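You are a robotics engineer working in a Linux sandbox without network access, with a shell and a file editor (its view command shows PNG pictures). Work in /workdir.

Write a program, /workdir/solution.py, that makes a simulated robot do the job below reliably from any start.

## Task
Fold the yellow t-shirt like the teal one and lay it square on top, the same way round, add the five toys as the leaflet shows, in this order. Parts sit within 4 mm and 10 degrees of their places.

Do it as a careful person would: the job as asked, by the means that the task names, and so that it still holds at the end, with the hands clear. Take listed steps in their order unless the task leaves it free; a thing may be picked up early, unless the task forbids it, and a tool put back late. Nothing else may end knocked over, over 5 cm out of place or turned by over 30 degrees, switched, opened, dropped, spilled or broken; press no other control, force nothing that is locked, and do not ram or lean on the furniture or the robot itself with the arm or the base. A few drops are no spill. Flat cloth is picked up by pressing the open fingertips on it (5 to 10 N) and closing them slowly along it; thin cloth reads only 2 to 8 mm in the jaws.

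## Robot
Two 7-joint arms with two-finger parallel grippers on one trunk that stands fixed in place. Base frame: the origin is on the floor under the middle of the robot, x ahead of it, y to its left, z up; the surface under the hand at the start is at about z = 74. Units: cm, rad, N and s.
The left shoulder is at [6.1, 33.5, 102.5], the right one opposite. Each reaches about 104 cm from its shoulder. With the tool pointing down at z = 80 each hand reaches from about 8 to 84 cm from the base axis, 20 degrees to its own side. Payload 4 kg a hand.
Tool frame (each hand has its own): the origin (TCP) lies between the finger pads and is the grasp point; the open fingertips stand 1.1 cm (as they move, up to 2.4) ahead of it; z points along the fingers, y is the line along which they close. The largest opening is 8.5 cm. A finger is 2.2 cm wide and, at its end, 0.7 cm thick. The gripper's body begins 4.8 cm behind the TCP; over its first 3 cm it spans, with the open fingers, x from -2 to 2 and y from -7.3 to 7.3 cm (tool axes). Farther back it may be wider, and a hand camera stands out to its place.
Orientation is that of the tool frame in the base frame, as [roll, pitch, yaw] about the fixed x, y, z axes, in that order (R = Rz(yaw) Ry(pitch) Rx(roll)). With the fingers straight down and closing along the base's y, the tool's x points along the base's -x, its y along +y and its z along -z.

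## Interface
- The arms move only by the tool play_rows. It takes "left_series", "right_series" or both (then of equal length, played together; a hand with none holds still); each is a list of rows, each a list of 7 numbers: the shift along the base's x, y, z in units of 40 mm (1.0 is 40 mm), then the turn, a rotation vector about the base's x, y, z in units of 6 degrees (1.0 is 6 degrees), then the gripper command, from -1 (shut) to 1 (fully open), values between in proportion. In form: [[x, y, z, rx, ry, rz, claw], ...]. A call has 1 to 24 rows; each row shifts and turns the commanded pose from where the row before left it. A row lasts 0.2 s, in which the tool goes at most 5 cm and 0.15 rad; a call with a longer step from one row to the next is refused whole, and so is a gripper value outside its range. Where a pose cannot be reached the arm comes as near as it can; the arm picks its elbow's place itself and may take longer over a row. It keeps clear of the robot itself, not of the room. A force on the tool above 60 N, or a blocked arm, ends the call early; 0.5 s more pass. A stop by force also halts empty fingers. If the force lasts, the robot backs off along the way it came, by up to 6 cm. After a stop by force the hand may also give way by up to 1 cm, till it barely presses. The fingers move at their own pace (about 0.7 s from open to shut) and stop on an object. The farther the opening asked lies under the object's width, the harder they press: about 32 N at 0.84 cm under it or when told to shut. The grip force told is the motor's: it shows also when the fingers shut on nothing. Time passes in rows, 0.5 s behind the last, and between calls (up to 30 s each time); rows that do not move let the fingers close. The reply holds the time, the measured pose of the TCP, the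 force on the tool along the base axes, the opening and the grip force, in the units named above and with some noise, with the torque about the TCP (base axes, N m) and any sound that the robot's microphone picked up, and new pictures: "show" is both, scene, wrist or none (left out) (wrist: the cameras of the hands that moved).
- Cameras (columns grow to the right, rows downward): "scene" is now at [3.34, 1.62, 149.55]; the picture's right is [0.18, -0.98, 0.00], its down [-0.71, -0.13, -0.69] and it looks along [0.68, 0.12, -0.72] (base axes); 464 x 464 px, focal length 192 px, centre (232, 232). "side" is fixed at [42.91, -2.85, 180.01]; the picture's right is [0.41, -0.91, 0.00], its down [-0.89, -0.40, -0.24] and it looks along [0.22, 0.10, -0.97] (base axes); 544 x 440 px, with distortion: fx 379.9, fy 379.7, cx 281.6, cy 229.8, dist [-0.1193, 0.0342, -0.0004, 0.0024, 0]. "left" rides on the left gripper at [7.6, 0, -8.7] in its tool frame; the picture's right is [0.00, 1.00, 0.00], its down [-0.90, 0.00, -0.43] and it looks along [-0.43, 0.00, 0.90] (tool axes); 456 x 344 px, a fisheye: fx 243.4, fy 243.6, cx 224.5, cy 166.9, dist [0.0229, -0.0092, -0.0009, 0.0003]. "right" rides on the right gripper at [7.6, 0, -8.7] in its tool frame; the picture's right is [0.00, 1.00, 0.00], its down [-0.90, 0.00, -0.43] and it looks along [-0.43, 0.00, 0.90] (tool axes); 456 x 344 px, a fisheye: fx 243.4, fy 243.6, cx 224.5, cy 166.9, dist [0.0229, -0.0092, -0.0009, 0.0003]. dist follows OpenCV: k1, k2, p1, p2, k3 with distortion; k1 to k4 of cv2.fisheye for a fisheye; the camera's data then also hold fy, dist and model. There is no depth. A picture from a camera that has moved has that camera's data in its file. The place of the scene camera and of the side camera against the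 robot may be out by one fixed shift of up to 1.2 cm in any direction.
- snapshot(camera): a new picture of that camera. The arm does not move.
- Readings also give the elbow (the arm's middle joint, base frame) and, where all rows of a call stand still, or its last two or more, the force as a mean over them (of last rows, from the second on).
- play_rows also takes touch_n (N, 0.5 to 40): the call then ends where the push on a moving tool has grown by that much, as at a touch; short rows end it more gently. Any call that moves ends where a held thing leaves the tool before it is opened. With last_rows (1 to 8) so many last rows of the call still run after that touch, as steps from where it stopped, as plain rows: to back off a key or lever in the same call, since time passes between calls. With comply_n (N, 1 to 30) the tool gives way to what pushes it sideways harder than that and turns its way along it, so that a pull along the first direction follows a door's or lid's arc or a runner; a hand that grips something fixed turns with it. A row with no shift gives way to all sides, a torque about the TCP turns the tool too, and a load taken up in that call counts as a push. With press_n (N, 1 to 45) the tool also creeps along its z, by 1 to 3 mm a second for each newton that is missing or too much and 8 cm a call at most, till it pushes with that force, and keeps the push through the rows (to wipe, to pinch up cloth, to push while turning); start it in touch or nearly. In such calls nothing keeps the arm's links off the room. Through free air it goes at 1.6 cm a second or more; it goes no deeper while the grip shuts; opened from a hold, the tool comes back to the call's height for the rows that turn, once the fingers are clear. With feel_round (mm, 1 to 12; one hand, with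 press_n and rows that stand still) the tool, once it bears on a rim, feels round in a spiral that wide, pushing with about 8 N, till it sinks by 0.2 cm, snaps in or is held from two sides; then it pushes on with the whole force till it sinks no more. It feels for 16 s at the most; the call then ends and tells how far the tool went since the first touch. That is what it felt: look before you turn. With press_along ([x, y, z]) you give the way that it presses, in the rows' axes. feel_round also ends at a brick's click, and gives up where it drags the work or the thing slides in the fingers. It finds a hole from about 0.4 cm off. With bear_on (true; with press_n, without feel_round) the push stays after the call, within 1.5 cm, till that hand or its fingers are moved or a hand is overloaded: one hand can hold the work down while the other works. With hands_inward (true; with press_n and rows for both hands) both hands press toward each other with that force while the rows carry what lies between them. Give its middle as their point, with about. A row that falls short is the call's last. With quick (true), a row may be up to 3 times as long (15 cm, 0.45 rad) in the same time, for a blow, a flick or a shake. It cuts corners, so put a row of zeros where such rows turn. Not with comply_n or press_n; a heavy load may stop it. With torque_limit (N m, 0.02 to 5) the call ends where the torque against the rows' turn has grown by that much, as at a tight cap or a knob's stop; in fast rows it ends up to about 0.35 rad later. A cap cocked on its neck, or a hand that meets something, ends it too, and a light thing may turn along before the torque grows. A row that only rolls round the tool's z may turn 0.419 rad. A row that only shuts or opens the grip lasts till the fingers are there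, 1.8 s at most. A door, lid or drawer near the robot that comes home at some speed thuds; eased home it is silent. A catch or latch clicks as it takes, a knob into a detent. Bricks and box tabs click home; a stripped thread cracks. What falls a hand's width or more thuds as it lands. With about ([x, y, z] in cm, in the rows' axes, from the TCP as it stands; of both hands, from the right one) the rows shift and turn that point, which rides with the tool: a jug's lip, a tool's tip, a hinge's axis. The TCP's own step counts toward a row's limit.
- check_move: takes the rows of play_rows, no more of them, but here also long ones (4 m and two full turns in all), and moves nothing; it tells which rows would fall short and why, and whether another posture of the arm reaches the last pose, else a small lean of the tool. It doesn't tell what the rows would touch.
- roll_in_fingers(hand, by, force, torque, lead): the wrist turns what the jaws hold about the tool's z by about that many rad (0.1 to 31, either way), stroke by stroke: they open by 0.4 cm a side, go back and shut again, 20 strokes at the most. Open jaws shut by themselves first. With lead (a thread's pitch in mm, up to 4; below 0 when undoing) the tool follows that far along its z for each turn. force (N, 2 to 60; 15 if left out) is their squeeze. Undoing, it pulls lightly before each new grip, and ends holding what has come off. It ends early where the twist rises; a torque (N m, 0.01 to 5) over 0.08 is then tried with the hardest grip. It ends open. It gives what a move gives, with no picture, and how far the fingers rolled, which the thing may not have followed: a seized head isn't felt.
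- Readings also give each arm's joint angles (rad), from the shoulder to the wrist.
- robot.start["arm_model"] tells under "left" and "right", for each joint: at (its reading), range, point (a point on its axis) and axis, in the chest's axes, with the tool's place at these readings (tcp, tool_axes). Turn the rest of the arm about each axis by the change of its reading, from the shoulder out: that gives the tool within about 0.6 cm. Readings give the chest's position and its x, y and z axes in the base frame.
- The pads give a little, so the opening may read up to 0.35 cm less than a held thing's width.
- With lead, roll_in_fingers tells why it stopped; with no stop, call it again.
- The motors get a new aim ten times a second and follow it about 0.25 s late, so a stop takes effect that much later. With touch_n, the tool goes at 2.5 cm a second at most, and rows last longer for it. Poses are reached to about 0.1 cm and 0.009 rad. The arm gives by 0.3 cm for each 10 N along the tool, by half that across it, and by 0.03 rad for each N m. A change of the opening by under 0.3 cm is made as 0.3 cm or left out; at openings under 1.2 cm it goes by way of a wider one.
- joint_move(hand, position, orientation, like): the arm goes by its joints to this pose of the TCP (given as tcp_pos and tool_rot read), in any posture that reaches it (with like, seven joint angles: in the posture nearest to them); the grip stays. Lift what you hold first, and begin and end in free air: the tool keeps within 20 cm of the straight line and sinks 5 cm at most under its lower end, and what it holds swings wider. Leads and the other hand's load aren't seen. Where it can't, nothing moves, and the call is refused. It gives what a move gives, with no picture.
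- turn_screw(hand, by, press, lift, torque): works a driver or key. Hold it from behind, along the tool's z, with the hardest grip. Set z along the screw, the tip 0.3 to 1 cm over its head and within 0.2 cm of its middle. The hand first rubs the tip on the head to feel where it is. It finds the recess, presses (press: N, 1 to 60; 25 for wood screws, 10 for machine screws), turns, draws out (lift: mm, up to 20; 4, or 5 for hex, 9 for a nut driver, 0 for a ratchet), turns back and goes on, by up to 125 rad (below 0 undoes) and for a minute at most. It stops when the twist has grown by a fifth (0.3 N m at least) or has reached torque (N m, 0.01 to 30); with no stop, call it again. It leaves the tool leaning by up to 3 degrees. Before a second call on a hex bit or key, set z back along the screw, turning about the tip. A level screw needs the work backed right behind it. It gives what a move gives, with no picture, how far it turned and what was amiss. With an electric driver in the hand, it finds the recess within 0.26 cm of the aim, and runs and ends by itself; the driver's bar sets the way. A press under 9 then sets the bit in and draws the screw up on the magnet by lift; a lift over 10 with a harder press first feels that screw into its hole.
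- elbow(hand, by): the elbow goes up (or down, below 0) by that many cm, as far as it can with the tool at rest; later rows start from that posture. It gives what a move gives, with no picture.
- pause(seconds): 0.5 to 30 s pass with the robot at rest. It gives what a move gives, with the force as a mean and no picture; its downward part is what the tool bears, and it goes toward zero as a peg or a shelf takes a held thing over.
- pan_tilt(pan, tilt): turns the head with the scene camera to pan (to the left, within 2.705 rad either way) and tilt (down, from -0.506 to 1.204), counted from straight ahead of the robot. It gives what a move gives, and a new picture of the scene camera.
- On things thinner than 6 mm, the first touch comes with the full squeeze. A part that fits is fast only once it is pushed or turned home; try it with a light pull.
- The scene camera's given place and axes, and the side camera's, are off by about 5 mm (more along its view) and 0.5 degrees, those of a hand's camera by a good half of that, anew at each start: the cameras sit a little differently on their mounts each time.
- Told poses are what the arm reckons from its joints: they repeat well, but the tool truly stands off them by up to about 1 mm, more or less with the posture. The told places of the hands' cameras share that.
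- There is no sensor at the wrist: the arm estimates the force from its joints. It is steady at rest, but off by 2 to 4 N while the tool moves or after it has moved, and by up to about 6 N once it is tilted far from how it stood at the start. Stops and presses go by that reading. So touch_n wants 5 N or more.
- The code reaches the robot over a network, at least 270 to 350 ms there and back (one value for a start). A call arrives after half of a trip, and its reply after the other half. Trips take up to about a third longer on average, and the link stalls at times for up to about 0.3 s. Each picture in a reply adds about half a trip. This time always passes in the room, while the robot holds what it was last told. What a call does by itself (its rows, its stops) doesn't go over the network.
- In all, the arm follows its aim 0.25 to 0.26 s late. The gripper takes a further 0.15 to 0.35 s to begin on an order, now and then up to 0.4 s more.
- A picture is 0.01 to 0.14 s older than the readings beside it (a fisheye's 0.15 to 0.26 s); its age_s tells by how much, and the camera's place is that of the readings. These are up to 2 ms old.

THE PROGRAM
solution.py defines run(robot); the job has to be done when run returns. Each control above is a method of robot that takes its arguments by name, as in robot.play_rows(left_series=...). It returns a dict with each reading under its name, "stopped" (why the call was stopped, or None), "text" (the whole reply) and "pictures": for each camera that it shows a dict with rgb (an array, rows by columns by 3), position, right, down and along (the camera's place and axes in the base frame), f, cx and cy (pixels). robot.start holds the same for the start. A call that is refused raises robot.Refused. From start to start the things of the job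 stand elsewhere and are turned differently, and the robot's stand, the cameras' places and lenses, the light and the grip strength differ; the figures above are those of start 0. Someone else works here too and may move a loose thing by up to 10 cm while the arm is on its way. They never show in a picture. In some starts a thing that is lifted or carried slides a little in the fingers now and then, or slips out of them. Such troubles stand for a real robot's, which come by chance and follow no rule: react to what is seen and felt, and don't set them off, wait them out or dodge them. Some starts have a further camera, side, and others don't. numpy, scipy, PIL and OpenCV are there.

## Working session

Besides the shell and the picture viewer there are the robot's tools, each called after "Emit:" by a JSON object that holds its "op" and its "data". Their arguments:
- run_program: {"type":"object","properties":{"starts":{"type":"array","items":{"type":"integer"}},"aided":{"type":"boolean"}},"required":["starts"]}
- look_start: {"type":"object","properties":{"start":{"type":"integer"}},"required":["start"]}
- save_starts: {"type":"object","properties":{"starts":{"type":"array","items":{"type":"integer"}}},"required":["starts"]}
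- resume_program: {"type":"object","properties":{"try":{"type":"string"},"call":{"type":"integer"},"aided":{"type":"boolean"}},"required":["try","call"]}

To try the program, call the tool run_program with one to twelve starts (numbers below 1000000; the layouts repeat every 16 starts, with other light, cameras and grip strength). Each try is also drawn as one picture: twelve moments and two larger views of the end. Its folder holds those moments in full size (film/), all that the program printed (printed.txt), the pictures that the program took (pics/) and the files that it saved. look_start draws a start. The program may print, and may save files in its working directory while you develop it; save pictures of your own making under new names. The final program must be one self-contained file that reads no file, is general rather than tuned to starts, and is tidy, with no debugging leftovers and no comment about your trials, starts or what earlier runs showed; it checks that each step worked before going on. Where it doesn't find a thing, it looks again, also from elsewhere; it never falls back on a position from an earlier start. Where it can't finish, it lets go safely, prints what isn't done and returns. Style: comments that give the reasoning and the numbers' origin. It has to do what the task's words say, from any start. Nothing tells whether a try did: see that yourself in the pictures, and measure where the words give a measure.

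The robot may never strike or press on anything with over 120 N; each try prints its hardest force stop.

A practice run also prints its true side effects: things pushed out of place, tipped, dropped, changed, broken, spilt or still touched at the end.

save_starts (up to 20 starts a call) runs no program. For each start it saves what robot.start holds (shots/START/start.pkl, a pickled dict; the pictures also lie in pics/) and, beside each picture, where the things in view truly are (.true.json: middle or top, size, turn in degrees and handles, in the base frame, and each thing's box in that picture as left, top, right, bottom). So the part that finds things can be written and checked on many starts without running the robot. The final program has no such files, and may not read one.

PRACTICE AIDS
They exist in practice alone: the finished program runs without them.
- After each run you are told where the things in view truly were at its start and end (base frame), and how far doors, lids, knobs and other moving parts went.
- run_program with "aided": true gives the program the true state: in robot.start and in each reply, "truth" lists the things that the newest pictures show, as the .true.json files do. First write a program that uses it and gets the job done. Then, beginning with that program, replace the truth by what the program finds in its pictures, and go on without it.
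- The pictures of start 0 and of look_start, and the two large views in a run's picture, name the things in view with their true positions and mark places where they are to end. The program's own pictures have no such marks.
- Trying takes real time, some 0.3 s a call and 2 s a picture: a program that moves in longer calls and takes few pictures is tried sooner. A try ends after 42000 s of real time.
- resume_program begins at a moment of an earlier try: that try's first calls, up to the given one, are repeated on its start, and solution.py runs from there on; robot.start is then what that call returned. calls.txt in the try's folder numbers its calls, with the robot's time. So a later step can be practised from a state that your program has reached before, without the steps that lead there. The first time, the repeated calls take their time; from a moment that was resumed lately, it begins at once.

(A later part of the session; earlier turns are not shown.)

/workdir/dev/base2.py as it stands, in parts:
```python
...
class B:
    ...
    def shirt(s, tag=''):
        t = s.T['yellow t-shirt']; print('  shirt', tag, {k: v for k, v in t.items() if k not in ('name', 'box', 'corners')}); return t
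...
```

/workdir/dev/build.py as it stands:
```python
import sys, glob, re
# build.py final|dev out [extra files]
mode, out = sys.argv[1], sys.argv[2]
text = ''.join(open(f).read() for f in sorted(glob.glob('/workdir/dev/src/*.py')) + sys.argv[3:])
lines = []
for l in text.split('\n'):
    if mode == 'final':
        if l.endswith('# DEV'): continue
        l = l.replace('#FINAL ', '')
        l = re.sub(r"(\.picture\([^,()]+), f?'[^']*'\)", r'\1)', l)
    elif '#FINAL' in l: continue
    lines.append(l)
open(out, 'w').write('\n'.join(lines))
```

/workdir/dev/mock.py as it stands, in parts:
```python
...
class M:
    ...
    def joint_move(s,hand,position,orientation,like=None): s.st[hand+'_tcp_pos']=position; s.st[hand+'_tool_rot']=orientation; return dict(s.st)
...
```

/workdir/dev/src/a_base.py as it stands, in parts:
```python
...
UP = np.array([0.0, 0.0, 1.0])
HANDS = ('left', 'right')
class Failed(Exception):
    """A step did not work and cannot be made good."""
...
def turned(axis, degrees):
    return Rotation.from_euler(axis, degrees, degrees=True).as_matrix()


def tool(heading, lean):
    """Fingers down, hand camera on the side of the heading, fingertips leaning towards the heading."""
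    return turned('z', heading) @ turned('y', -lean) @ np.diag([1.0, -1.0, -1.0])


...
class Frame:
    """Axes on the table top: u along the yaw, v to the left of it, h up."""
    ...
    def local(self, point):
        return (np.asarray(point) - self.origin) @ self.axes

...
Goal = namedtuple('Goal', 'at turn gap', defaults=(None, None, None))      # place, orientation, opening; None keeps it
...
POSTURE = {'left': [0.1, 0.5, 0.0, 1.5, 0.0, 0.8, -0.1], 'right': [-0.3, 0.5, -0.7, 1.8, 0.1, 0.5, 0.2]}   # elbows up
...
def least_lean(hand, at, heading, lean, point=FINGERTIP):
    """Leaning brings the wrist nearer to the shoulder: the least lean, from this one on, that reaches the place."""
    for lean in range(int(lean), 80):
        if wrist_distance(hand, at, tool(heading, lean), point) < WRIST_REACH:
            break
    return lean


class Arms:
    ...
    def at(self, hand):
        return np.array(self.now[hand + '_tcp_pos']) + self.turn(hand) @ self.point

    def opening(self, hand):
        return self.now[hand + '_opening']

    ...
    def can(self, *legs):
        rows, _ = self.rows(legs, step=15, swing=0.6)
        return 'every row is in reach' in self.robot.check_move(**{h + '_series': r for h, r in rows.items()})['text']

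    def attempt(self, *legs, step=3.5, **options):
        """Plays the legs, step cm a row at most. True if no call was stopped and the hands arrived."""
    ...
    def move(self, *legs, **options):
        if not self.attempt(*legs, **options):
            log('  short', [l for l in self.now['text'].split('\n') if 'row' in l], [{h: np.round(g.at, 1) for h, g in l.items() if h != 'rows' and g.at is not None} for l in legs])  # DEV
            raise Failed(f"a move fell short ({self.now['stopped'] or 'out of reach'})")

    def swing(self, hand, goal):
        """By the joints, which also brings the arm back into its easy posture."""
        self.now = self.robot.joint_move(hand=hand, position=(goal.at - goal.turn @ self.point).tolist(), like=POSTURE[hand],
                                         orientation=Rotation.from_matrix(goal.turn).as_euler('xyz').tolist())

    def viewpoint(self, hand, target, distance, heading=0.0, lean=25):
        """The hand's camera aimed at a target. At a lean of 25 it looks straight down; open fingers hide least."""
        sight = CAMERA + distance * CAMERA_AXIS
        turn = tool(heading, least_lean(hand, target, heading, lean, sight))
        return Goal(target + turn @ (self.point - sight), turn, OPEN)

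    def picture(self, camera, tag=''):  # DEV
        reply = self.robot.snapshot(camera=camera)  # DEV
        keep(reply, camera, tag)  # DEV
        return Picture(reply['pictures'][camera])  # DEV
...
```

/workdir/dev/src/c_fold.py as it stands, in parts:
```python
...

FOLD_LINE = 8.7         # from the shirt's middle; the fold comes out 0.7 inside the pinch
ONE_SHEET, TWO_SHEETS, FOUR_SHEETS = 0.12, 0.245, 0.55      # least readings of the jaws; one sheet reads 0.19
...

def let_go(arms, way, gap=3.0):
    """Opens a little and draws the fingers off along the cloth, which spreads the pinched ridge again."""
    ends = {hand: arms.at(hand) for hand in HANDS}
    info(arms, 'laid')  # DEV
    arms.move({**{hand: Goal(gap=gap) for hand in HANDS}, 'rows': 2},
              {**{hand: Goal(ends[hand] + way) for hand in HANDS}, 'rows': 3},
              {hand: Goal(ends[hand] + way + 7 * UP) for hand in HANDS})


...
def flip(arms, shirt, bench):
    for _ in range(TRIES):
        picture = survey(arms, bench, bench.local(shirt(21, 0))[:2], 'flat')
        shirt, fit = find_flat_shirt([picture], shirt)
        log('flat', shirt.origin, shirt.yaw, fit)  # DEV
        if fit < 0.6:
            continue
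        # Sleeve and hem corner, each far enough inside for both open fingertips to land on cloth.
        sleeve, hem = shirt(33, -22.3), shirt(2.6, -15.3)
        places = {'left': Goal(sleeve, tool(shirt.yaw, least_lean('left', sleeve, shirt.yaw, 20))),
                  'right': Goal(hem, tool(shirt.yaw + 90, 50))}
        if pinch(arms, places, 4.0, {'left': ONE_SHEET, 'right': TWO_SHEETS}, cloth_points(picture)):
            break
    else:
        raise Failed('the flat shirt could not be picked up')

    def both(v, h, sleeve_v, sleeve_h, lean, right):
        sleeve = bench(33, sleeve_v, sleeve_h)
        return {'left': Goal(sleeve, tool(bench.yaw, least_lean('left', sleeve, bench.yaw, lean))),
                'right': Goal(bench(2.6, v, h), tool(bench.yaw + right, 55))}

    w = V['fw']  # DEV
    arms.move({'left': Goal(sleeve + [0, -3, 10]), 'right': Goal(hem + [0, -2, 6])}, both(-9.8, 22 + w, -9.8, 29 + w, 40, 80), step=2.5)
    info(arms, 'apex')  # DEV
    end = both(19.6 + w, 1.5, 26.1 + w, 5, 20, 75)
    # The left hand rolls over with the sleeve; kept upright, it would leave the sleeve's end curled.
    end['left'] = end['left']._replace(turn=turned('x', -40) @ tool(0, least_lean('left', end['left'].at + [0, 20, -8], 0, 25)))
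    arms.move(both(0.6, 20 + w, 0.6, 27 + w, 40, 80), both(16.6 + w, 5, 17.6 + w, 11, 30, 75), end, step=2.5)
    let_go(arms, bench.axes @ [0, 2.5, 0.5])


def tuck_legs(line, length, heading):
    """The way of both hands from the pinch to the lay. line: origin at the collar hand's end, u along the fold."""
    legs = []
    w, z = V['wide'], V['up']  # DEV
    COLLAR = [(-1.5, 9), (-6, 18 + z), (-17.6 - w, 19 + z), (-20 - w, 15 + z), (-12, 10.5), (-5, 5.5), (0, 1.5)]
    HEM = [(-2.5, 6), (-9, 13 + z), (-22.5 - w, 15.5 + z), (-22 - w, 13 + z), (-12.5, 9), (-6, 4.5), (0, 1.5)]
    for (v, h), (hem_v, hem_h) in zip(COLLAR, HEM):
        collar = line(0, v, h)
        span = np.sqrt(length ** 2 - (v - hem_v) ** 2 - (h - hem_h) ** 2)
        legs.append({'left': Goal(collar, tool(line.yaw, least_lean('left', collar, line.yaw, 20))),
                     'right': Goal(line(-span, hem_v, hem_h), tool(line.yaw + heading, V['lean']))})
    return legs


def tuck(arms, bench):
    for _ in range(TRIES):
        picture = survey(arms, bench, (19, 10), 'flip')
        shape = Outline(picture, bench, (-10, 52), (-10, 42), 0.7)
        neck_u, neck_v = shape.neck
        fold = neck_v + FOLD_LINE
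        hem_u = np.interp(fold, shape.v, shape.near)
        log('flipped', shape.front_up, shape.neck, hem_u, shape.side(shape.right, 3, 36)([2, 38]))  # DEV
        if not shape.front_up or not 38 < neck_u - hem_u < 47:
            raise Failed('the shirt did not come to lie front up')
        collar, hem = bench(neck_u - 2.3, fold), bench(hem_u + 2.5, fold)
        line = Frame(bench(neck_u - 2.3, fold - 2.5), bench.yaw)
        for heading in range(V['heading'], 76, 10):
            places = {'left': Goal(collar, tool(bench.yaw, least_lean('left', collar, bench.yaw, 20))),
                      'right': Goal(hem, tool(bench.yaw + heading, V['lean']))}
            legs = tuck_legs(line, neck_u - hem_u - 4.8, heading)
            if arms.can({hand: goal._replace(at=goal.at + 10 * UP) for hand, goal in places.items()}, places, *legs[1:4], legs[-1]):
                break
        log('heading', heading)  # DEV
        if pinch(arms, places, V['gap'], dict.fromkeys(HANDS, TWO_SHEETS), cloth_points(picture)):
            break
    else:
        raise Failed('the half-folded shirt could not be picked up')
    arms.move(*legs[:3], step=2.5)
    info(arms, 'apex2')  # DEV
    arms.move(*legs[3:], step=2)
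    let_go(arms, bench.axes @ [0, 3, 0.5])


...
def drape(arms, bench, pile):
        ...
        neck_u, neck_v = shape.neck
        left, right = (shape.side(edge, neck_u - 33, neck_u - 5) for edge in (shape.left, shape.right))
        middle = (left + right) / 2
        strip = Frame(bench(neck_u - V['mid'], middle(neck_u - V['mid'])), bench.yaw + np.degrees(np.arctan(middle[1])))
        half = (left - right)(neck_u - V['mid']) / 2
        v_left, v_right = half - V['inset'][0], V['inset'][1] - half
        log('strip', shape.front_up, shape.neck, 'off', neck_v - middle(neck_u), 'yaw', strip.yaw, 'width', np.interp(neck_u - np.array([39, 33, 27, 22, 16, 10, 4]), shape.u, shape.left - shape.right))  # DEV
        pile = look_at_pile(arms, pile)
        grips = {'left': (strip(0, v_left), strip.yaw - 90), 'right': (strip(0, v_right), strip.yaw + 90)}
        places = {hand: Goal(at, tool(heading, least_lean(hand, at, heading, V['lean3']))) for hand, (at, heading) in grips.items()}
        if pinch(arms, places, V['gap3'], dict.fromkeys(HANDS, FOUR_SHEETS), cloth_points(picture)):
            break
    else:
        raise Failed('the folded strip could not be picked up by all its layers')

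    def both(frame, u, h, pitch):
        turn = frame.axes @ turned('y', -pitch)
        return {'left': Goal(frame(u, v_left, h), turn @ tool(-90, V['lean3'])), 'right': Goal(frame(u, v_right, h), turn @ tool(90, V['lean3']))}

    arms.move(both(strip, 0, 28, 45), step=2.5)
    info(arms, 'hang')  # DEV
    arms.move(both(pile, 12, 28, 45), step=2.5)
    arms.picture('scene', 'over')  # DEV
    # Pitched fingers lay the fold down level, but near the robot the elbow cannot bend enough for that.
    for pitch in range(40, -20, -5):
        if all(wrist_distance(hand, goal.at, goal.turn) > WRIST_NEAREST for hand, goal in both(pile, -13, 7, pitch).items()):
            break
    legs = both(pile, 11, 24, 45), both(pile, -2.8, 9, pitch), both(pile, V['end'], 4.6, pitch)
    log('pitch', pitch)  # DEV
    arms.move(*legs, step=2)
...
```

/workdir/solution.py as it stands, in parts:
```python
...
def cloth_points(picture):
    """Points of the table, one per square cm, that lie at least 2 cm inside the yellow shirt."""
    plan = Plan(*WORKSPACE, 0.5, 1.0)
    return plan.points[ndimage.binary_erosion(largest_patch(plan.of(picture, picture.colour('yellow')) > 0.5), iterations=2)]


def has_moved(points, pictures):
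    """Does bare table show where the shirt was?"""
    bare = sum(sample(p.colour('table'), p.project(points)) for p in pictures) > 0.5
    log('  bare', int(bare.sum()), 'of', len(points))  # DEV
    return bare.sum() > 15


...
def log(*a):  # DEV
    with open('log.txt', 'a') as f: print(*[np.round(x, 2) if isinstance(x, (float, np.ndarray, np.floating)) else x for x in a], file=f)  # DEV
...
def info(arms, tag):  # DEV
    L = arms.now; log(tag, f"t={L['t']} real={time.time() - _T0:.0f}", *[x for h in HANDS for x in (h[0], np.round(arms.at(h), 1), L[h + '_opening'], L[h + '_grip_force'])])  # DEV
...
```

```bash
cd /workdir && python - <<'E'
p='dev/src/c_fold.py'; s=open(p).read()
a=s.index('FOLD_LINE = 8.7'); b=s.index('def let_go')
s=s[:a]+'''FOLD_LINE = 8.9         # from the shirt's middle; the fold comes out 0.7 inside the pinch
ONE_SHEET, TWO_SHEETS, FOUR_SHEETS = 0.12, 0.26, 0.55      # least readings of the jaws; one sheet reads 0.19
TRIES = 4
V = dict(heading=15, lean=48, gap=4.0, hgap=5.0, hin=2.5, T=42.5, su=34.5, inset=(5.3, 4.8), lean3=42, gap3=5.5, press=10, x=46.5, fw=1.3, up=0.5, wide=0.7, mid=21.2, again=0, n=0, close=8, end=-9.0, fgap=4.0, troll=0, side=0.4)  # DEV
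Grip = namedtuple('Grip', 'goal gap least aside')       # aside: the shift to fresh cloth if it reads under least


def pinch(arms, grips, seen):
    """Pinches the cloth with a Grip per hand. False, with open hands above it, if it had moved or was not caught."""
    def above(h):
        return {hand: Goal(grip.goal.at + h * UP, grip.goal.turn, grip.gap) for hand, grip in grips.items()}

    def pressed(gaps, rows):
        # Rows that only change the grip wait for the fingers; a trace of a shift keeps them to their 0.2 s.
        arms.attempt({**{hand: Goal(arms.at(hand) - 0.06 * UP, None, gap) for hand, gap in gaps.items()}, 'rows': rows},
                     {**{hand: Goal(arms.at(hand) - 0.04 * UP) for hand in gaps}, 'rows': 2},
                     press_n=V['press'], press_along=[0, 0, -1])

    def lift(hands):
        # The press has left the commanded pose under the true one, so this comes out short.
        arms.attempt({hand: Goal(arms.at(hand) + 2.5 * UP) for hand in hands}, step=0.7)

    # One hand after the other: where the right arm has to pass under the left one, the left must be there first.
    for hand in HANDS:
        arms.move({hand: above(10)[hand]})
    arms.move(above(4))
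    if has_moved(seen, [arms.picture(hand, 'hover') for hand in HANDS]):
        arms.move(above(10))
        return False
    arms.move(above(0.5), step=2)
    wide = {hand: grip.gap for hand, grip in grips.items()}
    pressed(wide, 1)
    pressed(dict.fromkeys(HANDS, 0), V['close'])
    info(arms, 'shut')  # DEV
    # A pinch that missed a sheet would pull the sheets apart. Opening on the table spreads its ridge again.
    thin = {hand: grip.gap for hand, grip in grips.items() if arms.opening(hand) < grip.least}
    V['n'] += 1  # DEV
    if V['n'] == V['again']: thin = {'right': grips['right'].gap}  # DEV
    if thin:
        pressed(thin, 5)
        lift(thin)
        arms.move(*({hand: Goal(above(h)[hand].at + grips[hand].aside, None, thin[hand] + 0.5) for hand in thin} for h in (2.5, 0.5)), step=2)
        pressed({hand: None for hand in thin}, 1)
        pressed(dict.fromkeys(thin, 0), V['close'])
        info(arms, 'shut')  # DEV
    caught = min(map(arms.opening, HANDS)) >= ONE_SHEET
    if not caught:
        pressed(wide, 5)
    lift(HANDS)
    if not caught:
        arms.move(above(10), step=2)
    return caught


'''+s[b:]
a=s.index("        places = {'left': Goal(sleeve"); b=s.index("            break\n    else:\n        raise Failed('the flat")
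s=s[:a]+'''        grips = {'left': Grip(Goal(sleeve, tool(shirt.yaw, least_lean('left', sleeve, shirt.yaw, 20))), 4.0, ONE_SHEET, shirt.axes @ [-1.5, 0.5, 0]),
                 'right': Grip(Goal(hem, tool(shirt.yaw + 90, 50)), V['fgap'], TWO_SHEETS, shirt.axes @ [1.5, 0, 0])}
        if pinch(arms, grips, cloth_points(picture)):
'''+s[b:]
s=s.replace('''    def both(v, h, sleeve_v, sleeve_h, lean, right):
        sleeve = bench(33, sleeve_v, sleeve_h)''','''    sleeve, hem = arms.at('left'), arms.at('right')
    sleeve_u, hem_u = shirt.local(sleeve)[0] + V['su'] - 33, shirt.local(hem)[0]

    def both(v, h, sleeve_v, sleeve_h, lean, right):
        sleeve = bench(sleeve_u, sleeve_v, sleeve_h)''')
s=s.replace("Goal(bench(2.6, v, h)","Goal(bench(hem_u, v, h)")
s=s.replace("Goal(sleeve + [0, -3, 10]), 'right': Goal(hem + [0, -2, 6])","Goal(sleeve + [0, -3, 8]), 'right': Goal(hem + [0, -2, 4])")
s=s.replace("(-6, 4.5), (0, 1.5)]\n","(-6, 4.5), (0, 1.5)]\n    HEM[-1] = (-(V['hgap'] - 4) / 2, 1.5)  # DEV\n")
s=s.replace("""Goal(line(-span, hem_v, hem_h), tool(line.yaw + heading, V['lean']))})
""","""Goal(line(-span, hem_v, hem_h), tool(line.yaw + heading, V['lean']))})
    if V['troll']: legs[-1] = {h: Goal(g.at + [0, 0.5, 0.7], turned('x', V['troll']) @ g.turn) for h, g in legs[-1].items()}  # DEV
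""")
a=s.index("        collar, hem = bench(neck_u - 2.3, fold)"); b=s.index("    info(arms, 'apex2')")
s=s[:a]+'''        collar, hem = bench(neck_u - 2.3, fold), bench(hem_u + V['hin'], fold)
        slack = np.clip(V['T'] - (neck_u - hem_u), 0, 4)
        line = Frame(bench(neck_u - 2.3 + slack / 3, fold - 2.5), bench.yaw)
        for heading in range(V['heading'], 76, 10):
            places = {'left': Goal(collar, tool(bench.yaw, least_lean('left', collar, bench.yaw, 20))),
                      'right': Goal(hem, tool(bench.yaw + heading, V['lean']))}
            legs = tuck_legs(line, np.linalg.norm(collar - hem) + slack, heading)
            if arms.can({hand: goal._replace(at=goal.at + 10 * UP) for hand, goal in places.items()}, places, *legs[1:4], legs[-1]):
                break
        log('heading', heading, 'slack', slack)  # DEV
        grips = {'left': Grip(places['left'], V['gap'], ONE_SHEET, bench.axes @ [-1.5, 0, 0]),
                 'right': Grip(places['right'], V['hgap'], TWO_SHEETS, bench.axes @ [2.5, 0, 0])}
        if pinch(arms, grips, cloth_points(picture)):
            break
    else:
        raise Failed('the half-folded shirt could not be picked up')
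    legs = tuck_legs(line, np.linalg.norm(arms.at('left') - arms.at('right')) + slack, heading)
    arms.move(*legs[:3], step=2.5)
    log('force', arms.now['left_ft_force'], arms.now['right_ft_force'])  # DEV
'''+s[b:]
a=s.index("        grips = {'left': (strip(0, v_left)"); b=s.index("            break\n    else:\n        raise Failed('the folded")
s=s[:a]+'''        grips = {}
        for hand, v, inward in (('left', v_left, -90), ('right', v_right, 90)):
            turn = tool(strip.yaw + inward, least_lean(hand, strip(0, v), strip.yaw + inward, V['lean3']))
            grips[hand] = Grip(Goal(strip(0, v), turn), V['gap3'], FOUR_SHEETS, strip.axes @ [0, -1.5 * np.sign(inward), 0])
        if pinch(arms, grips, cloth_points(picture)):
'''+s[b:]
s=s.replace("""all its layers')

""","""all its layers')
    v_left, v_right = (strip.local(arms.at(hand))[1] for hand in HANDS)
    place = Frame(pile(0, V['side']), pile.yaw)

""")
s=s.replace("both(pile,","both(place,")
open(p,'w').write(s)
p='dev/src/a_base.py'; s=open(p).read()
a=s.index("    def swing"); b=s.index("    def viewpoint")
s=s[:a]+'''    def swing(self, hand, goal):
        """By the joints, which also brings the arm back into its easy posture; straight if that finds no way."""
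        try:
            self.now = self.robot.joint_move(hand=hand, position=(goal.at - goal.turn @ self.point).tolist(), like=POSTURE[hand],
                                             orientation=Rotation.from_matrix(goal.turn).as_euler('xyz').tolist())
        except self.robot.Refused:
            log('  swing refused')  # DEV
            self.move({hand: goal})

'''+s[b:]
open(p,'w').write(s)
E
cat > dev/x_var.py <<'E'
VARIANTS = {0: dict(), 1: dict(T=43.5, su=35.5), 2: dict(T=41.5, hgap=5.5, su=35.5), 3: dict(fgap=4.5), 4: dict(again=2, hgap=4.5, su=36.5),
            5: dict(hin=4, hgap=4.5, su=33), 8: dict(T=43.5, hgap=5.5, troll=30), 9: dict(again=1, hin=4, hgap=5.5, T=43), 11: dict(su=35.5, gap=4.5, troll=30),
            12: dict(su=36.5, T=42.5, up=0, wide=0), 13: dict(again=3, su=35.5, hgap=4.5), 14: dict(su=35.5, T=43)}
E
python dev/build.py dev solution.py dev/x_fold.py dev/x_var.py && python dev/mock.py | tail -22
```

```text
shut t=26.0 real=0 l [83.3 13.4 74.4] 0.6 0.1 r [54.6 21.1 74.4] 0.6 0.1
apex t=31.0 real=0 l [ 81.    4.7 104.3] 0.6 0.1 r [50.6  4.7 97.3] 0.6 0.1
laid t=36.2 real=0 l [81.  41.9 79. ] 0.6 0.1 r [50.6 35.4 75.5] 0.6 0.1
   TRUTH flip yellow t-shirt {'centre': [73.8, 36.0, 74.2], 'top_z': 74.8, 'own_corners': [[50.2, 20.0, 74.2], [51.1, 53.3, 74.2], [86.0, 60.9, 74.3], [84.5, 10.5, 74.3]], 'lies_open': 1.0, 'neck': [94.1, 35.4, 74.2]}
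flipped True [36.53  5.8 ] -2.8 [-1.1  -2.54]
heading 15 slack 3.67
  bare 0 of 758
shut t=56.00000000000001 real=0 l [80.7 29.2 74.4] 0.6 0.1 r [47.7 29.2 74.4] 0.6 0.1
force [0.0, 0.0, 0.0] [0.0, 0.0, 0.0]
apex2 t=61.20000000000001 real=0 l [82.   8.4 93.5] 0.6 0.1 r [45.8  3.5 90. ] 0.6 0.1
laid t=65.60000000000001 real=0 l [82.  26.7 75.5] 0.6 0.1 r [45.3 25.9 75.5] 0.6 0.1
   TRUTH tuck yellow t-shirt {'centre': [73.8, 36.0, 74.2], 'top_z': 74.8, 'own_corners': [[50.2, 20.0, 74.2], [51.1, 53.3, 74.2], [86.0, 60.9, 74.3], [84.5, 10.5, 74.3]], 'lies_open': 1.0, 'neck': [94.1, 35.4, 74.2]}
strip True [37.49  4.8 ] off 0.15 yaw 2.77 width [23.89 21.71 19.11 18.8  18.6  18.2  18.09]
pile [60.39 -7.   74.  ] 0.33 0.7
   TRUTH  folded teal t-shirt {'centre': [59.9, -7.3, 75.4], 'yaw': -90.0, 'tilt': 0, 'foot_top_z': [74.4, 76.5]}
  bare 0 of 560
shut t=87.00000000000001 real=1 l [62.6 22.3 74.4] 0.6 0.1 r [63.  13.4 74.4] 0.6 0.1
hang t=91.60000000000001 real=1 l [ 62.6  22.3 102. ] 0.6 0.1 r [ 63.   13.4 102. ] 0.6 0.1
pitch 35
laid t=99.00000000000001 real=1 l [51.4 -2.4 78.6] 0.6 0.1 r [ 51.4 -11.4  78.6] 0.6 0.1
   TRUTH end yellow t-shirt {'centre': [73.8, 36.0, 74.2], 'top_z': 74.8, 'own_corners': [[50.2, 20.0, 74.2], [51.1, 53.3, 74.2], [86.0, 60.9, 74.3], [84.5, 10.5, 74.3]], 'lies_open': 1.0, 'neck': [94.1, 35.4, 74.2]}
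```

```bash
cd /workdir && python - <<'E'
p='dev/src/c_fold.py'; s=open(p).read()
s=s.replace("legs[-1] = {h: Goal(g.at + [0, 0.5, 0.7], turned('x', V['troll']) @ g.turn) for h, g in legs[-1].items()}","g = legs[-1]['left']; legs[-1]['left'] = Goal(g.at + [0, 0.5, 0.7], turned('x', -V['troll']) @ tool(0, least_lean('left', g.at + [0, 15, -4], 0, 25)))")
s=s.replace("    info(arms, 'apex')  # DEV\n","    info(arms, 'apex'); log('force', arms.now['left_ft_force'], arms.now['right_ft_force'])  # DEV\n").replace("su=34.5","su=34")
open(p,'w').write(s)
E
cat > dev/x_var.py <<'E'
VARIANTS = {0: dict(), 1: dict(T=43.5, su=35), 2: dict(T=41.5, hgap=5.5, su=35), 3: dict(fgap=4.5), 4: dict(again=2, hgap=4.5, su=36),
            5: dict(hin=4, hgap=4.5, su=33), 8: dict(T=43.5, hgap=5.5, troll=30), 9: dict(again=1, hin=4, hgap=5.5, T=43, su=33), 11: dict(su=35, gap=4.5, troll=30),
            12: dict(su=35, T=42.5, up=0, wide=0), 13: dict(again=3, su=33, hgap=4.5), 14: dict(T=43)}
E
python dev/build.py dev solution.py dev/x_fold.py dev/x_var.py && python dev/mock.py | tail -2
```

```text
   TRUTH end yellow t-shirt {'centre': [73.8, 36.0, 74.2], 'top_z': 74.8, 'own_corners': [[50.2, 20.0, 74.2], [51.1, 53.3, 74.2], [86.0, 60.9, 74.3], [84.5, 10.5, 74.3]], 'lies_open': 1.0, 'neck': [94.1, 35.4, 74.2]}
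```

Emit:
{"op": "run_program", "data": {"starts": [0,1,2,3,4,5,8,9,11,12,13,14], "aided": true}}

```text
start 0: the program ran to its end; ended at 199 s after 66 calls; force stops 0; side effects: none; picture: runs/012_start0/film.png
truly, at the start (base frame, cm): yellow t-shirt middle [77.9, 41.2, 74.2], its own corners (two of the hem, then the upper outer ends) [[54.2, 25.4, 74.2], [55.4, 58.7, 74.2], [90.2, 66.0, 74.3], [88.5, 15.6, 74.3]], the middle of its top edge [98.1, 40.5, 74.2], 100% lying open; bubble bottle middle [62.8, -26.8, 78.6], turned 46.0 degrees; kaleidoscope middle [76.6, -32.7, 79.2], turned 96.0 degrees; dough tub middle [51.0, -34.8, 77.3], turned 103.0 degrees; sidewalk chalk middle [72.3, -27.2, 78.5], turned -17.0 degrees; bead tube middle [64.9, -35.9, 77.9], turned -39.0 degrees; folded teal t-shirt middle [64.9, -2.3, 75.4], turned -90.0 degrees; gift tray middle [65.0, -5.5, 75.8], turned -90.0 degrees
truly, at the end (base frame, cm): yellow t-shirt middle [63.8, -1.1, 77.9], its own corners (two of the hem, then the upper outer ends) [[71.4, -2.0, 77.3], [72.0, -10.3, 77.3], [67.5, -3.5, 77.1], [71.1, -5.8, 77.6]], the middle of its top edge [74.2, -0.2, 76.7], 29% lying open; bubble bottle middle [62.8, -26.8, 78.6], turned 46.0 degrees; kaleidoscope middle [76.6, -32.7, 79.2], turned 96.0 degrees; dough tub middle [51.0, -34.8, 77.3], turned 103.0 degrees; sidewalk chalk middle [72.3, -27.2, 78.5], turned -17.0 degrees; bead tube middle [64.9, -35.9, 77.9], turned -39.0 degrees; folded teal t-shirt middle [64.9, -2.3, 75.4], turned -90.0 degrees; gift tray middle [65.0, -5.5, 75.8], turned -90.0 degrees

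start 1: the program ran to its end; ended at 187 s after 66 calls; force stops 0; side effects: none; picture: runs/012_start1/film.png
truly, at the start (base frame, cm): yellow t-shirt middle [68.3, 42.2, 74.2], its own corners (two of the hem, then the upper outer ends) [[48.4, 21.8, 74.2], [42.6, 54.6, 74.2], [75.2, 69.1, 74.3], [84.0, 19.4, 74.3]], the middle of its top edge [88.3, 45.8, 74.2], 100% lying open; bubble bottle middle [49.7, -26.0, 78.6], turned -110.0 degrees; kaleidoscope middle [56.4, -28.3, 79.2], turned 142.0 degrees; dough tub middle [55.9, -39.9, 77.3], turned -31.0 degrees; sidewalk chalk middle [44.0, -27.5, 78.5], turned -125.0 degrees; bead tube middle [39.0, -38.1, 77.9], turned -78.0 degrees; folded teal t-shirt middle [54.9, -2.3, 75.4], turned -90.0 degrees; gift tray middle [55.0, -5.5, 75.8], turned -90.0 degrees
truly, at the end (base frame, cm): yellow t-shirt middle [53.2, -1.6, 77.7], its own corners (two of the hem, then the upper outer ends) [[61.0, -1.0, 77.3], [61.3, -10.0, 76.9], [57.4, -3.2, 77.0], [61.6, -4.9, 77.4]], the middle of its top edge [64.5, -1.7, 76.6], 31% lying open; bubble bottle middle [49.7, -26.0, 78.6], turned -110.0 degrees; kaleidoscope middle [56.4, -28.3, 79.2], turned 142.0 degrees; dough tub middle [55.9, -39.9, 77.3], turned -31.0 degrees; sidewalk chalk middle [44.0, -27.5, 78.5], turned -125.0 degrees; bead tube middle [39.0, -38.1, 77.9], turned -78.0 degrees; folded teal t-shirt middle [54.9, -2.3, 75.4], turned -90.0 degrees; gift tray middle [55.0, -5.5, 75.8], turned -90.0 degrees

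start 2: the program ran to its end; ended at 85 s after 29 calls; force stops 0; side effects: none; picture: runs/012_start2/film.png
truly, at the start (base frame, cm): yellow t-shirt middle [70.1, 43.5, 74.2], its own corners (two of the hem, then the upper outer ends) [[45.9, 28.3, 74.2], [48.0, 61.5, 74.2], [83.1, 68.0, 74.3], [80.0, 17.6, 74.3]], the middle of its top edge [90.3, 42.2, 74.2], 100% lying open; bubble bottle middle [67.3, -29.6, 78.6], turned 159.0 degrees; kaleidoscope middle [72.1, -36.3, 79.2], turned 60.0 degrees; dough tub middle [47.2, -28.9, 77.3], turned 53.0 degrees; sidewalk chalk middle [64.6, -41.2, 78.5], turned 164.0 degrees; bead tube middle [45.0, -38.3, 77.9], turned -122.0 degrees; folded teal t-shirt middle [59.9, -2.3, 75.4], turned -90.0 degrees; gift tray middle [60.0, -5.5, 75.8], turned -90.0 degrees
truly, at the end (base frame, cm): yellow t-shirt middle [67.1, 31.0, 74.7], its own corners (two of the hem, then the upper outer ends) [[47.6, 40.8, 75.4], [45.0, 20.4, 74.2], [79.6, 31.6, 74.1], [72.9, 42.4, 75.8]], the middle of its top edge [86.0, 30.4, 74.2], 68% lying open; bubble bottle middle [67.3, -29.6, 78.6], turned 159.0 degrees; kaleidoscope middle [72.1, -36.3, 79.2], turned 60.0 degrees; dough tub middle [47.2, -28.9, 77.3], turned 53.0 degrees; sidewalk chalk middle [64.6, -41.2, 78.5], turned 164.0 degrees; bead tube middle [45.0, -38.3, 77.9], turned -122.0 degrees; folded teal t-shirt middle [59.9, -2.3, 75.4], turned -90.0 degrees; gift tray middle [60.0, -5.5, 75.8], turned -90.0 degrees
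FAILED the shirt did not come to lie front up

start 3: the program ran to its end; ended at 169 s after 62 calls; force stops 0; side effects: none; picture: runs/012_start3/film.png
truly, at the start (base frame, cm): yellow t-shirt middle [67.3, 39.9, 74.2], its own corners (two of the hem, then the upper outer ends) [[45.5, 21.4, 74.2], [42.9, 54.6, 74.2], [76.8, 65.9, 74.3], [80.7, 15.6, 74.3]], the middle of its top edge [87.5, 41.5, 74.2], 100% lying open; bubble bottle middle [60.3, -37.1, 78.6], turned 83.0 degrees; kaleidoscope middle [53.8, -25.4, 79.2], turned -126.0 degrees; dough tub middle [47.9, -36.4, 77.3], turned -126.0 degrees; sidewalk chalk middle [60.3, -25.9, 78.5], turned -13.0 degrees; bead tube middle [43.6, -27.5, 77.9], turned -107.0 degrees; folded teal t-shirt middle [54.9, -2.3, 75.4], turned -90.0 degrees; smoke stack middle [74.0, -64.5, 75.5], turned -90.0 degrees; gift tray middle [55.0, -5.5, 75.8], turned -90.0 degrees; engine boiler middle [67.0, -71.8, 76.7], turned -84.0 degrees; engine cab middle [75.0, -72.5, 76.3], turned -98.0 degrees
truly, at the end (base frame, cm): yellow t-shirt middle [53.7, -1.6, 77.7], its own corners (two of the hem, then the upper outer ends) [[61.1, 1.0, 77.3], [61.1, -10.3, 77.8], [58.5, -4.8, 77.3], [60.9, -2.9, 77.0]], the middle of its top edge [65.4, -1.7, 76.6], 32% lying open; bubble bottle middle [60.3, -37.1, 78.6], turned 83.0 degrees; kaleidoscope middle [53.8, -25.4, 79.2], turned -126.0 degrees; dough tub middle [47.9, -36.4, 77.3], turned -126.0 degrees; sidewalk chalk middle [60.3, -25.9, 78.5], turned -13.0 degrees; bead tube middle [43.6, -27.5, 77.9], turned -107.0 degrees; folded teal t-shirt middle [54.9, -2.3, 75.4], turned -90.0 degrees; gift tray middle [55.0, -5.5, 75.8],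 turned -90.0 degrees

start 4: the program ran to its end; ended at 180 s after 66 calls; force stops 0; side effects: none; picture: runs/012_start4/film.png
truly, at the start (base frame, cm): yellow t-shirt middle [65.6, 42.5, 74.2], its own corners (two of the hem, then the upper outer ends) [[42.8, 25.4, 74.2], [42.1, 58.6, 74.2], [76.5, 68.0, 74.3], [77.7, 17.6, 74.3]], the middle of its top edge [85.9, 43.0, 74.2], 100% lying open; bubble bottle middle [55.7, -39.6, 78.6], turned -25.0 degrees; kaleidoscope middle [64.1, -25.6, 79.2], turned 54.0 degrees; dough tub middle [46.0, -35.2, 77.3], turned 38.0 degrees; sidewalk chalk middle [70.8, -31.2, 78.5], turned 23.0 degrees; bead tube middle [55.1, -27.9, 77.9], turned 155.0 degrees; folded teal t-shirt middle [54.9, -2.3, 75.4], turned -90.0 degrees; gift tray middle [55.0, -5.5, 75.8], turned -90.0 degrees
truly, at the end (base frame, cm): yellow t-shirt middle [53.7, -1.9, 77.8], its own corners (two of the hem, then the upper outer ends) [[61.5, -0.7, 77.9], [60.4, -10.4, 77.6], [58.7, -2.1, 77.5], [60.3, -5.4, 77.0]], the middle of its top edge [64.8, -1.6, 76.6], 31% lying open; bubble bottle middle [55.7, -39.6, 78.6], turned -25.0 degrees; kaleidoscope middle [64.1, -25.6, 79.2], turned 54.0 degrees; dough tub middle [46.0, -35.2, 77.3], turned 38.0 degrees; sidewalk chalk middle [70.8, -31.2, 78.5], turned 23.0 degrees; bead tube middle [55.1, -27.9, 77.9], turned 155.0 degrees; folded teal t-shirt middle [54.9, -2.3, 75.4], turned -90.0 degrees; gift tray middle [55.0, -5.5, 75.8], turned -90.0 degrees

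start 5: the program ran to its end; ended at 164 s after 61 calls; force stops 0; side effects: none; picture: runs/012_start5/film.png
truly, at the start (base frame, cm): yellow t-shirt middle [72.8, 36.1, 74.2], its own corners (two of the hem, then the upper outer ends) [[50.2, 18.8, 74.2], [49.1, 52.0, 74.2], [83.5, 61.7, 74.3], [85.1, 11.3, 74.3]], the middle of its top edge [93.1, 36.8, 74.2], 100% lying open; bubble bottle middle [75.5, -45.8, 78.6], turned 70.0 degrees; kaleidoscope middle [46.2, -46.8, 79.2], turned 7.0 degrees; dough tub middle [58.5, -46.2, 77.3], turned 87.0 degrees; sidewalk chalk middle [54.5, -39.2, 78.5], turned -77.0 degrees; bead tube middle [73.0, -38.0, 77.9], turned 54.0 degrees; folded teal t-shirt middle [59.9, -12.3, 75.4], turned -90.0 degrees; gift tray middle [60.0, -15.5, 75.8], turned -90.0 degrees
truly, at the end (base frame, cm): yellow t-shirt middle [59.2, -11.7, 77.8], its own corners (two of the hem, then the upper outer ends) [[68.5, -7.7, 77.4], [67.5, -16.1, 78.1], [63.6, -9.8, 77.1], [64.6, -13.3, 77.6]], the middle of its top edge [69.9, -11.7, 76.6], 29% lying open; bubble bottle middle [75.5, -45.8, 78.6], turned 70.0 degrees; kaleidoscope middle [46.2, -46.8, 79.2], turned 7.0 degrees; dough tub middle [58.5, -46.2, 77.3], turned 87.0 degrees; sidewalk chalk middle [54.5, -39.2, 78.5], turned -77.0 degrees; bead tube middle [73.0, -38.0, 77.9], turned 54.0 degrees; folded teal t-shirt middle [59.9, -12.3, 75.4], turned -90.0 degrees; gift tray middle [60.0, -15.5, 75.8], turned -90.0 degrees; gift tray leaflet middle [90.3, -21.0, 87.3], turned -92.0 degrees

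start 8: the program ran to its end; ended at 202 s after 71 calls; force stops 0; side effects: none; picture: runs/012_start8/film.png
truly, at the start (base frame, cm): yellow t-shirt middle [66.7, 29.1, 74.2], its own corners (two of the hem, then the upper outer ends) [[42.9, 13.4, 74.2], [44.3, 46.7, 74.2], [79.2, 53.8, 74.3], [77.1, 3.4, 74.3]], the middle of its top edge [87.0, 28.3, 74.2], 100% lying open; bubble bottle middle [53.3, -46.8, 78.6], turned 110.0 degrees; kaleidoscope middle [63.5, -40.4, 79.2], turned -35.0 degrees; dough tub middle [65.3, -48.2, 77.3], turned 132.0 degrees; sidewalk chalk middle [65.1, -34.8, 78.5], turned 180.0 degrees; bead tube middle [46.2, -48.8, 77.9], turned 55.0 degrees; folded teal t-shirt middle [59.9, -12.3, 75.4], turned -90.0 degrees; gift tray middle [60.0, -15.5, 75.8], turned -90.0 degrees; smoke stack middle [79.0, -74.5, 75.5], turned -90.0 degrees; engine boiler middle [72.0, -81.8, 76.7], turned -84.0 degrees
truly, at the end (base frame, cm): yellow t-shirt middle [58.2, -11.5, 77.8], its own corners (two of the hem, then the upper outer ends) [[65.4, -10.6, 77.3], [62.9, -21.4, 78.4], [62.8, -15.5, 77.1], [66.1, -13.2, 77.2]], the middle of its top edge [69.7, -11.6, 76.6], 31% lying open; bubble bottle middle [53.3, -46.8, 78.6], turned 110.0 degrees; kaleidoscope middle [63.5, -40.4, 79.2], turned -35.0 degrees; dough tub middle [65.3, -48.2, 77.3], turned 132.0 degrees; sidewalk chalk middle [65.1, -34.8, 78.5], turned 180.0 degrees; bead tube middle [46.2, -48.8, 77.9], turned 55.0 degrees; folded teal t-shirt middle [59.9, -12.3, 75.4], turned -90.0 degrees; gift tray middle [60.0, -15.5, 75.8], turned -90.0 degrees

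start 9: the program ran to its end; ended at 192 s after 66 calls; force stops 0; side effects: none; picture: runs/012_start9/film.png
truly, at the start (base frame, cm): yellow t-shirt middle [73.8, 36.0, 74.2], its own corners (two of the hem, then the upper outer ends) [[50.2, 20.0, 74.2], [51.1, 53.3, 74.2], [86.0, 60.9, 74.3], [84.5, 10.5, 74.3]], the middle of its top edge [94.1, 35.4, 74.2], 100% lying open; bubble bottle middle [50.0, -30.4, 78.6], turned 4.0 degrees; kaleidoscope middle [59.1, -33.3, 79.2], turned 80.0 degrees; dough tub middle [64.9, -41.5, 77.3], turned -106.0 degrees; sidewalk chalk middle [72.1, -37.7, 78.5], turned -121.0 degrees; bead tube middle [79.3, -43.6, 77.9], turned -14.0 degrees; folded teal t-shirt middle [59.9, -7.3, 75.4], turned -90.0 degrees; gift tray middle [60.0, -10.5, 75.8], turned -90.0 degrees
truly, at the end (base frame, cm): yellow t-shirt middle [59.1, -5.7, 77.6], its own corners (two of the hem, then the upper outer ends) [[65.2, -7.6, 77.4], [69.4, -13.6, 76.6], [59.7, -5.5, 77.4], [68.7, -8.5, 77.0]], the middle of its top edge [70.9, -5.8, 76.9], 31% lying open; bubble bottle middle [50.0, -30.4, 78.6], turned 4.0 degrees; kaleidoscope middle [59.1, -33.3, 79.2], turned 80.0 degrees; dough tub middle [64.9, -41.5, 77.3], turned -106.0 degrees; sidewalk chalk middle [72.1, -37.7, 78.5], turned -121.0 degrees; bead tube middle [79.3, -43.6, 77.9], turned -14.0 degrees; folded teal t-shirt middle [59.9, -7.3, 75.4], turned -90.0 degrees; gift tray middle [60.0, -10.5, 75.8], turned -90.0 degrees; gift tray leaflet middle [91.7, -16.9, 87.3], turned -84.0 degrees

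start 11: the program ran to its end; ended at 167 s after 61 calls; force stops 0; side effects: none; picture: runs/012_start11/film.png
truly, at the start (base frame, cm): yellow t-shirt middle [75.4, 28.4, 74.2], its own corners (two of the hem, then the upper outer ends) [[51.4, 13.0, 74.2], [53.1, 46.2, 74.2], [88.2, 53.0, 74.3], [85.6, 2.6, 74.3]], the middle of its top edge [95.7, 27.3, 74.2], 100% lying open; bubble bottle middle [51.1, -45.7, 78.6], turned -57.0 degrees; kaleidoscope middle [71.0, -46.6, 79.2], turned 56.0 degrees; dough tub middle [60.4, -43.6, 77.3], turned -53.0 degrees; sidewalk chalk middle [50.8, -52.1, 78.5], turned -1.0 degrees; bead tube middle [67.7, -55.6, 77.9], turned 83.0 degrees; folded teal t-shirt middle [64.9, -17.3, 75.4], turned -90.0 degrees; gift tray middle [65.0, -20.5, 75.8], turned -90.0 degrees
truly, at the end (base frame, cm): yellow t-shirt middle [63.7, -17.3, 78.1], its own corners (two of the hem, then the upper outer ends) [[71.4, -13.8, 77.2], [72.2, -21.0, 79.0], [69.8, -16.4, 77.8], [70.1, -20.5, 79.6]], the middle of its top edge [74.7, -17.3, 76.6], 29% lying open; bubble bottle middle [51.1, -45.7, 78.6], turned -57.0 degrees; kaleidoscope middle [71.0, -46.6, 79.2], turned 56.0 degrees; dough tub middle [60.4, -43.6, 77.3], turned -53.0 degrees; sidewalk chalk middle [50.8, -52.1, 78.5], turned -1.0 degrees; bead tube middle [67.7, -55.6, 77.9], turned 83.0 degrees; folded teal t-shirt middle [64.9, -17.3, 75.4], turned -90.0 degrees; gift tray middle [65.0, -20.5, 75.8], turned -90.0 degrees

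start 12: the program ran to its end; ended at 172 s after 62 calls; force stops 0; side effects: none; picture: runs/012_start12/film.png
truly, at the start (base frame, cm): yellow t-shirt middle [56.4, 43.8, 74.2], its own corners (two of the hem, then the upper outer ends) [[32.2, 28.7, 74.2], [34.4, 61.9, 74.2], [69.5, 68.2, 74.3], [66.2, 17.9, 74.3]], the middle of its top edge [76.6, 42.4, 74.2], 100% lying open; bubble bottle middle [36.9, -30.4, 78.6], turned 52.0 degrees; kaleidoscope middle [43.7, -30.7, 79.2], turned -13.0 degrees; dough tub middle [63.3, -26.4, 77.3], turned -156.0 degrees; sidewalk chalk middle [59.1, -33.3, 78.5], turned 97.0 degrees; bead tube middle [53.4, -26.1, 77.9], turned -117.0 degrees; folded teal t-shirt middle [49.9, -2.3, 75.4], turned -90.0 degrees; gift tray middle [50.0, -5.5, 75.8], turned -90.0 degrees
truly, at the end (base frame, cm): yellow t-shirt middle [48.4, -1.4, 77.8], its own corners (two of the hem, then the upper outer ends) [[55.8, 2.4, 77.2], [57.4, -7.2, 78.3], [52.7, 0.8, 78.2], [55.8, -4.4, 78.4]], the middle of its top edge [59.4, -1.3, 76.6], 28% lying open; bubble bottle middle [36.9, -30.4, 78.6], turned 52.0 degrees; kaleidoscope middle [43.7, -30.7, 79.2], turned -13.0 degrees; dough tub middle [63.3, -26.4, 77.3], turned -156.0 degrees; sidewalk chalk middle [59.1, -33.3, 78.5], turned 97.0 degrees; bead tube middle [53.4, -26.1, 77.9], turned -117.0 degrees; folded teal t-shirt middle [49.9, -2.3, 75.4], turned -90.0 degrees; gift tray middle [50.0, -5.5, 75.8], turned -90.0 degrees

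start 13: the program ran to its end; ended at 190 s after 68 calls; force stops 0; side effects: none; picture: runs/012_start13/film.png
truly, at the start (base frame, cm): yellow t-shirt middle [59.9, 46.6, 74.2], its own corners (two of the hem, then the upper outer ends) [[37.0, 29.6, 74.2], [36.5, 62.9, 74.2], [71.0, 72.0, 74.3], [71.7, 21.6, 74.3]], the middle of its top edge [80.2, 46.9, 74.2], 100% lying open; bubble bottle middle [72.1, -35.1, 78.6], turned -16.0 degrees; kaleidoscope middle [52.8, -26.3, 79.2], turned -175.0 degrees; dough tub middle [38.7, -28.2, 77.3], turned -15.0 degrees; sidewalk chalk middle [35.4, -34.0, 78.5], turned 68.0 degrees; bead tube middle [59.8, -30.8, 77.9], turned 9.0 degrees; folded teal t-shirt middle [49.9, 2.7, 75.4], turned -90.0 degrees; gift tray middle [50.0, -0.5, 75.8], turned -90.0 degrees; gift tray leaflet middle [82.0, -7.7, 87.3], turned -108.0 degrees
truly, at the end (base frame, cm): yellow t-shirt middle [48.3, 2.5, 77.9], its own corners (two of the hem, then the upper outer ends) [[57.9, 8.7, 76.9], [54.7, -2.8, 77.5], [53.8, 4.7, 77.0], [56.3, 2.4, 77.3]], the middle of its top edge [59.2, 0.0, 76.6], 29% lying open; bubble bottle middle [72.1, -35.1, 78.6], turned -16.0 degrees; kaleidoscope middle [52.8, -26.3, 79.2], turned -175.0 degrees; dough tub middle [38.7, -28.2, 77.3], turned -15.0 degrees; sidewalk chalk middle [35.4, -34.0, 78.5], turned 68.0 degrees; bead tube middle [59.8, -30.8, 77.9], turned 9.0 degrees; folded teal t-shirt middle [49.9, 2.7, 75.4], turned -90.0 degrees; gift tray middle [50.0, -0.5, 75.8], turned -90.0 degrees

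start 14: the program ran to its end; ended at 164 s after 61 calls; force stops 0; side effects: none; picture: runs/012_start14/film.png
truly, at the start (base frame, cm): yellow t-shirt middle [58.8, 33.3, 74.2], its own corners (two of the hem, then the upper outer ends) [[38.1, 13.7, 74.2], [33.6, 46.6, 74.2], [66.7, 59.9, 74.3], [73.6, 9.9, 74.3]], the middle of its top edge [78.9, 36.1, 74.2], 100% lying open; bubble bottle middle [58.5, -50.2, 78.6], turned -57.0 degrees; kaleidoscope middle [61.1, -36.0, 79.2], turned -2.0 degrees; dough tub middle [41.4, -36.5, 77.3], turned 140.0 degrees; sidewalk chalk middle [34.9, -37.6, 78.5], turned 15.0 degrees; bead tube middle [50.1, -44.8, 77.9], turned 120.0 degrees; folded teal t-shirt middle [49.9, -12.3, 75.4], turned -90.0 degrees; smoke stack middle [69.0, -74.5, 75.5], turned -90.0 degrees; gift tray middle [50.0, -15.5, 75.8], turned -90.0 degrees; engine boiler middle [62.0, -81.8, 76.7], turned -84.0 degrees; gift tray leaflet middle [82.6, -24.2, 87.3], turned -99.0 degrees; engine cab middle [70.0, -82.5, 76.3], turned -98.0 degrees
truly, at the end (base frame, cm): yellow t-shirt middle [49.2, -12.3, 77.8], its own corners (two of the hem, then the upper outer ends) [[57.2, -7.9, 77.3], [58.0, -19.9, 78.2], [54.1, -11.5, 77.1], [55.9, -13.6, 77.5]], the middle of its top edge [60.5, -13.2, 76.6], 31% lying open; bubble bottle middle [58.5, -50.2, 78.6], turned -57.0 degrees; kaleidoscope middle [61.1, -36.0, 79.2], turned -2.0 degrees; dough tub middle [41.4, -36.5, 77.3], turned 140.0 degrees; sidewalk chalk middle [34.9, -37.6, 78.5], turned 15.0 degrees; bead tube middle [50.1, -44.8, 77.9], turned 120.0 degrees; folded teal t-shirt middle [49.9, -12.3, 75.4], turned -90.0 degrees; gift tray middle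 [50.0, -15.5, 75.8], turned -90.0 degrees
```

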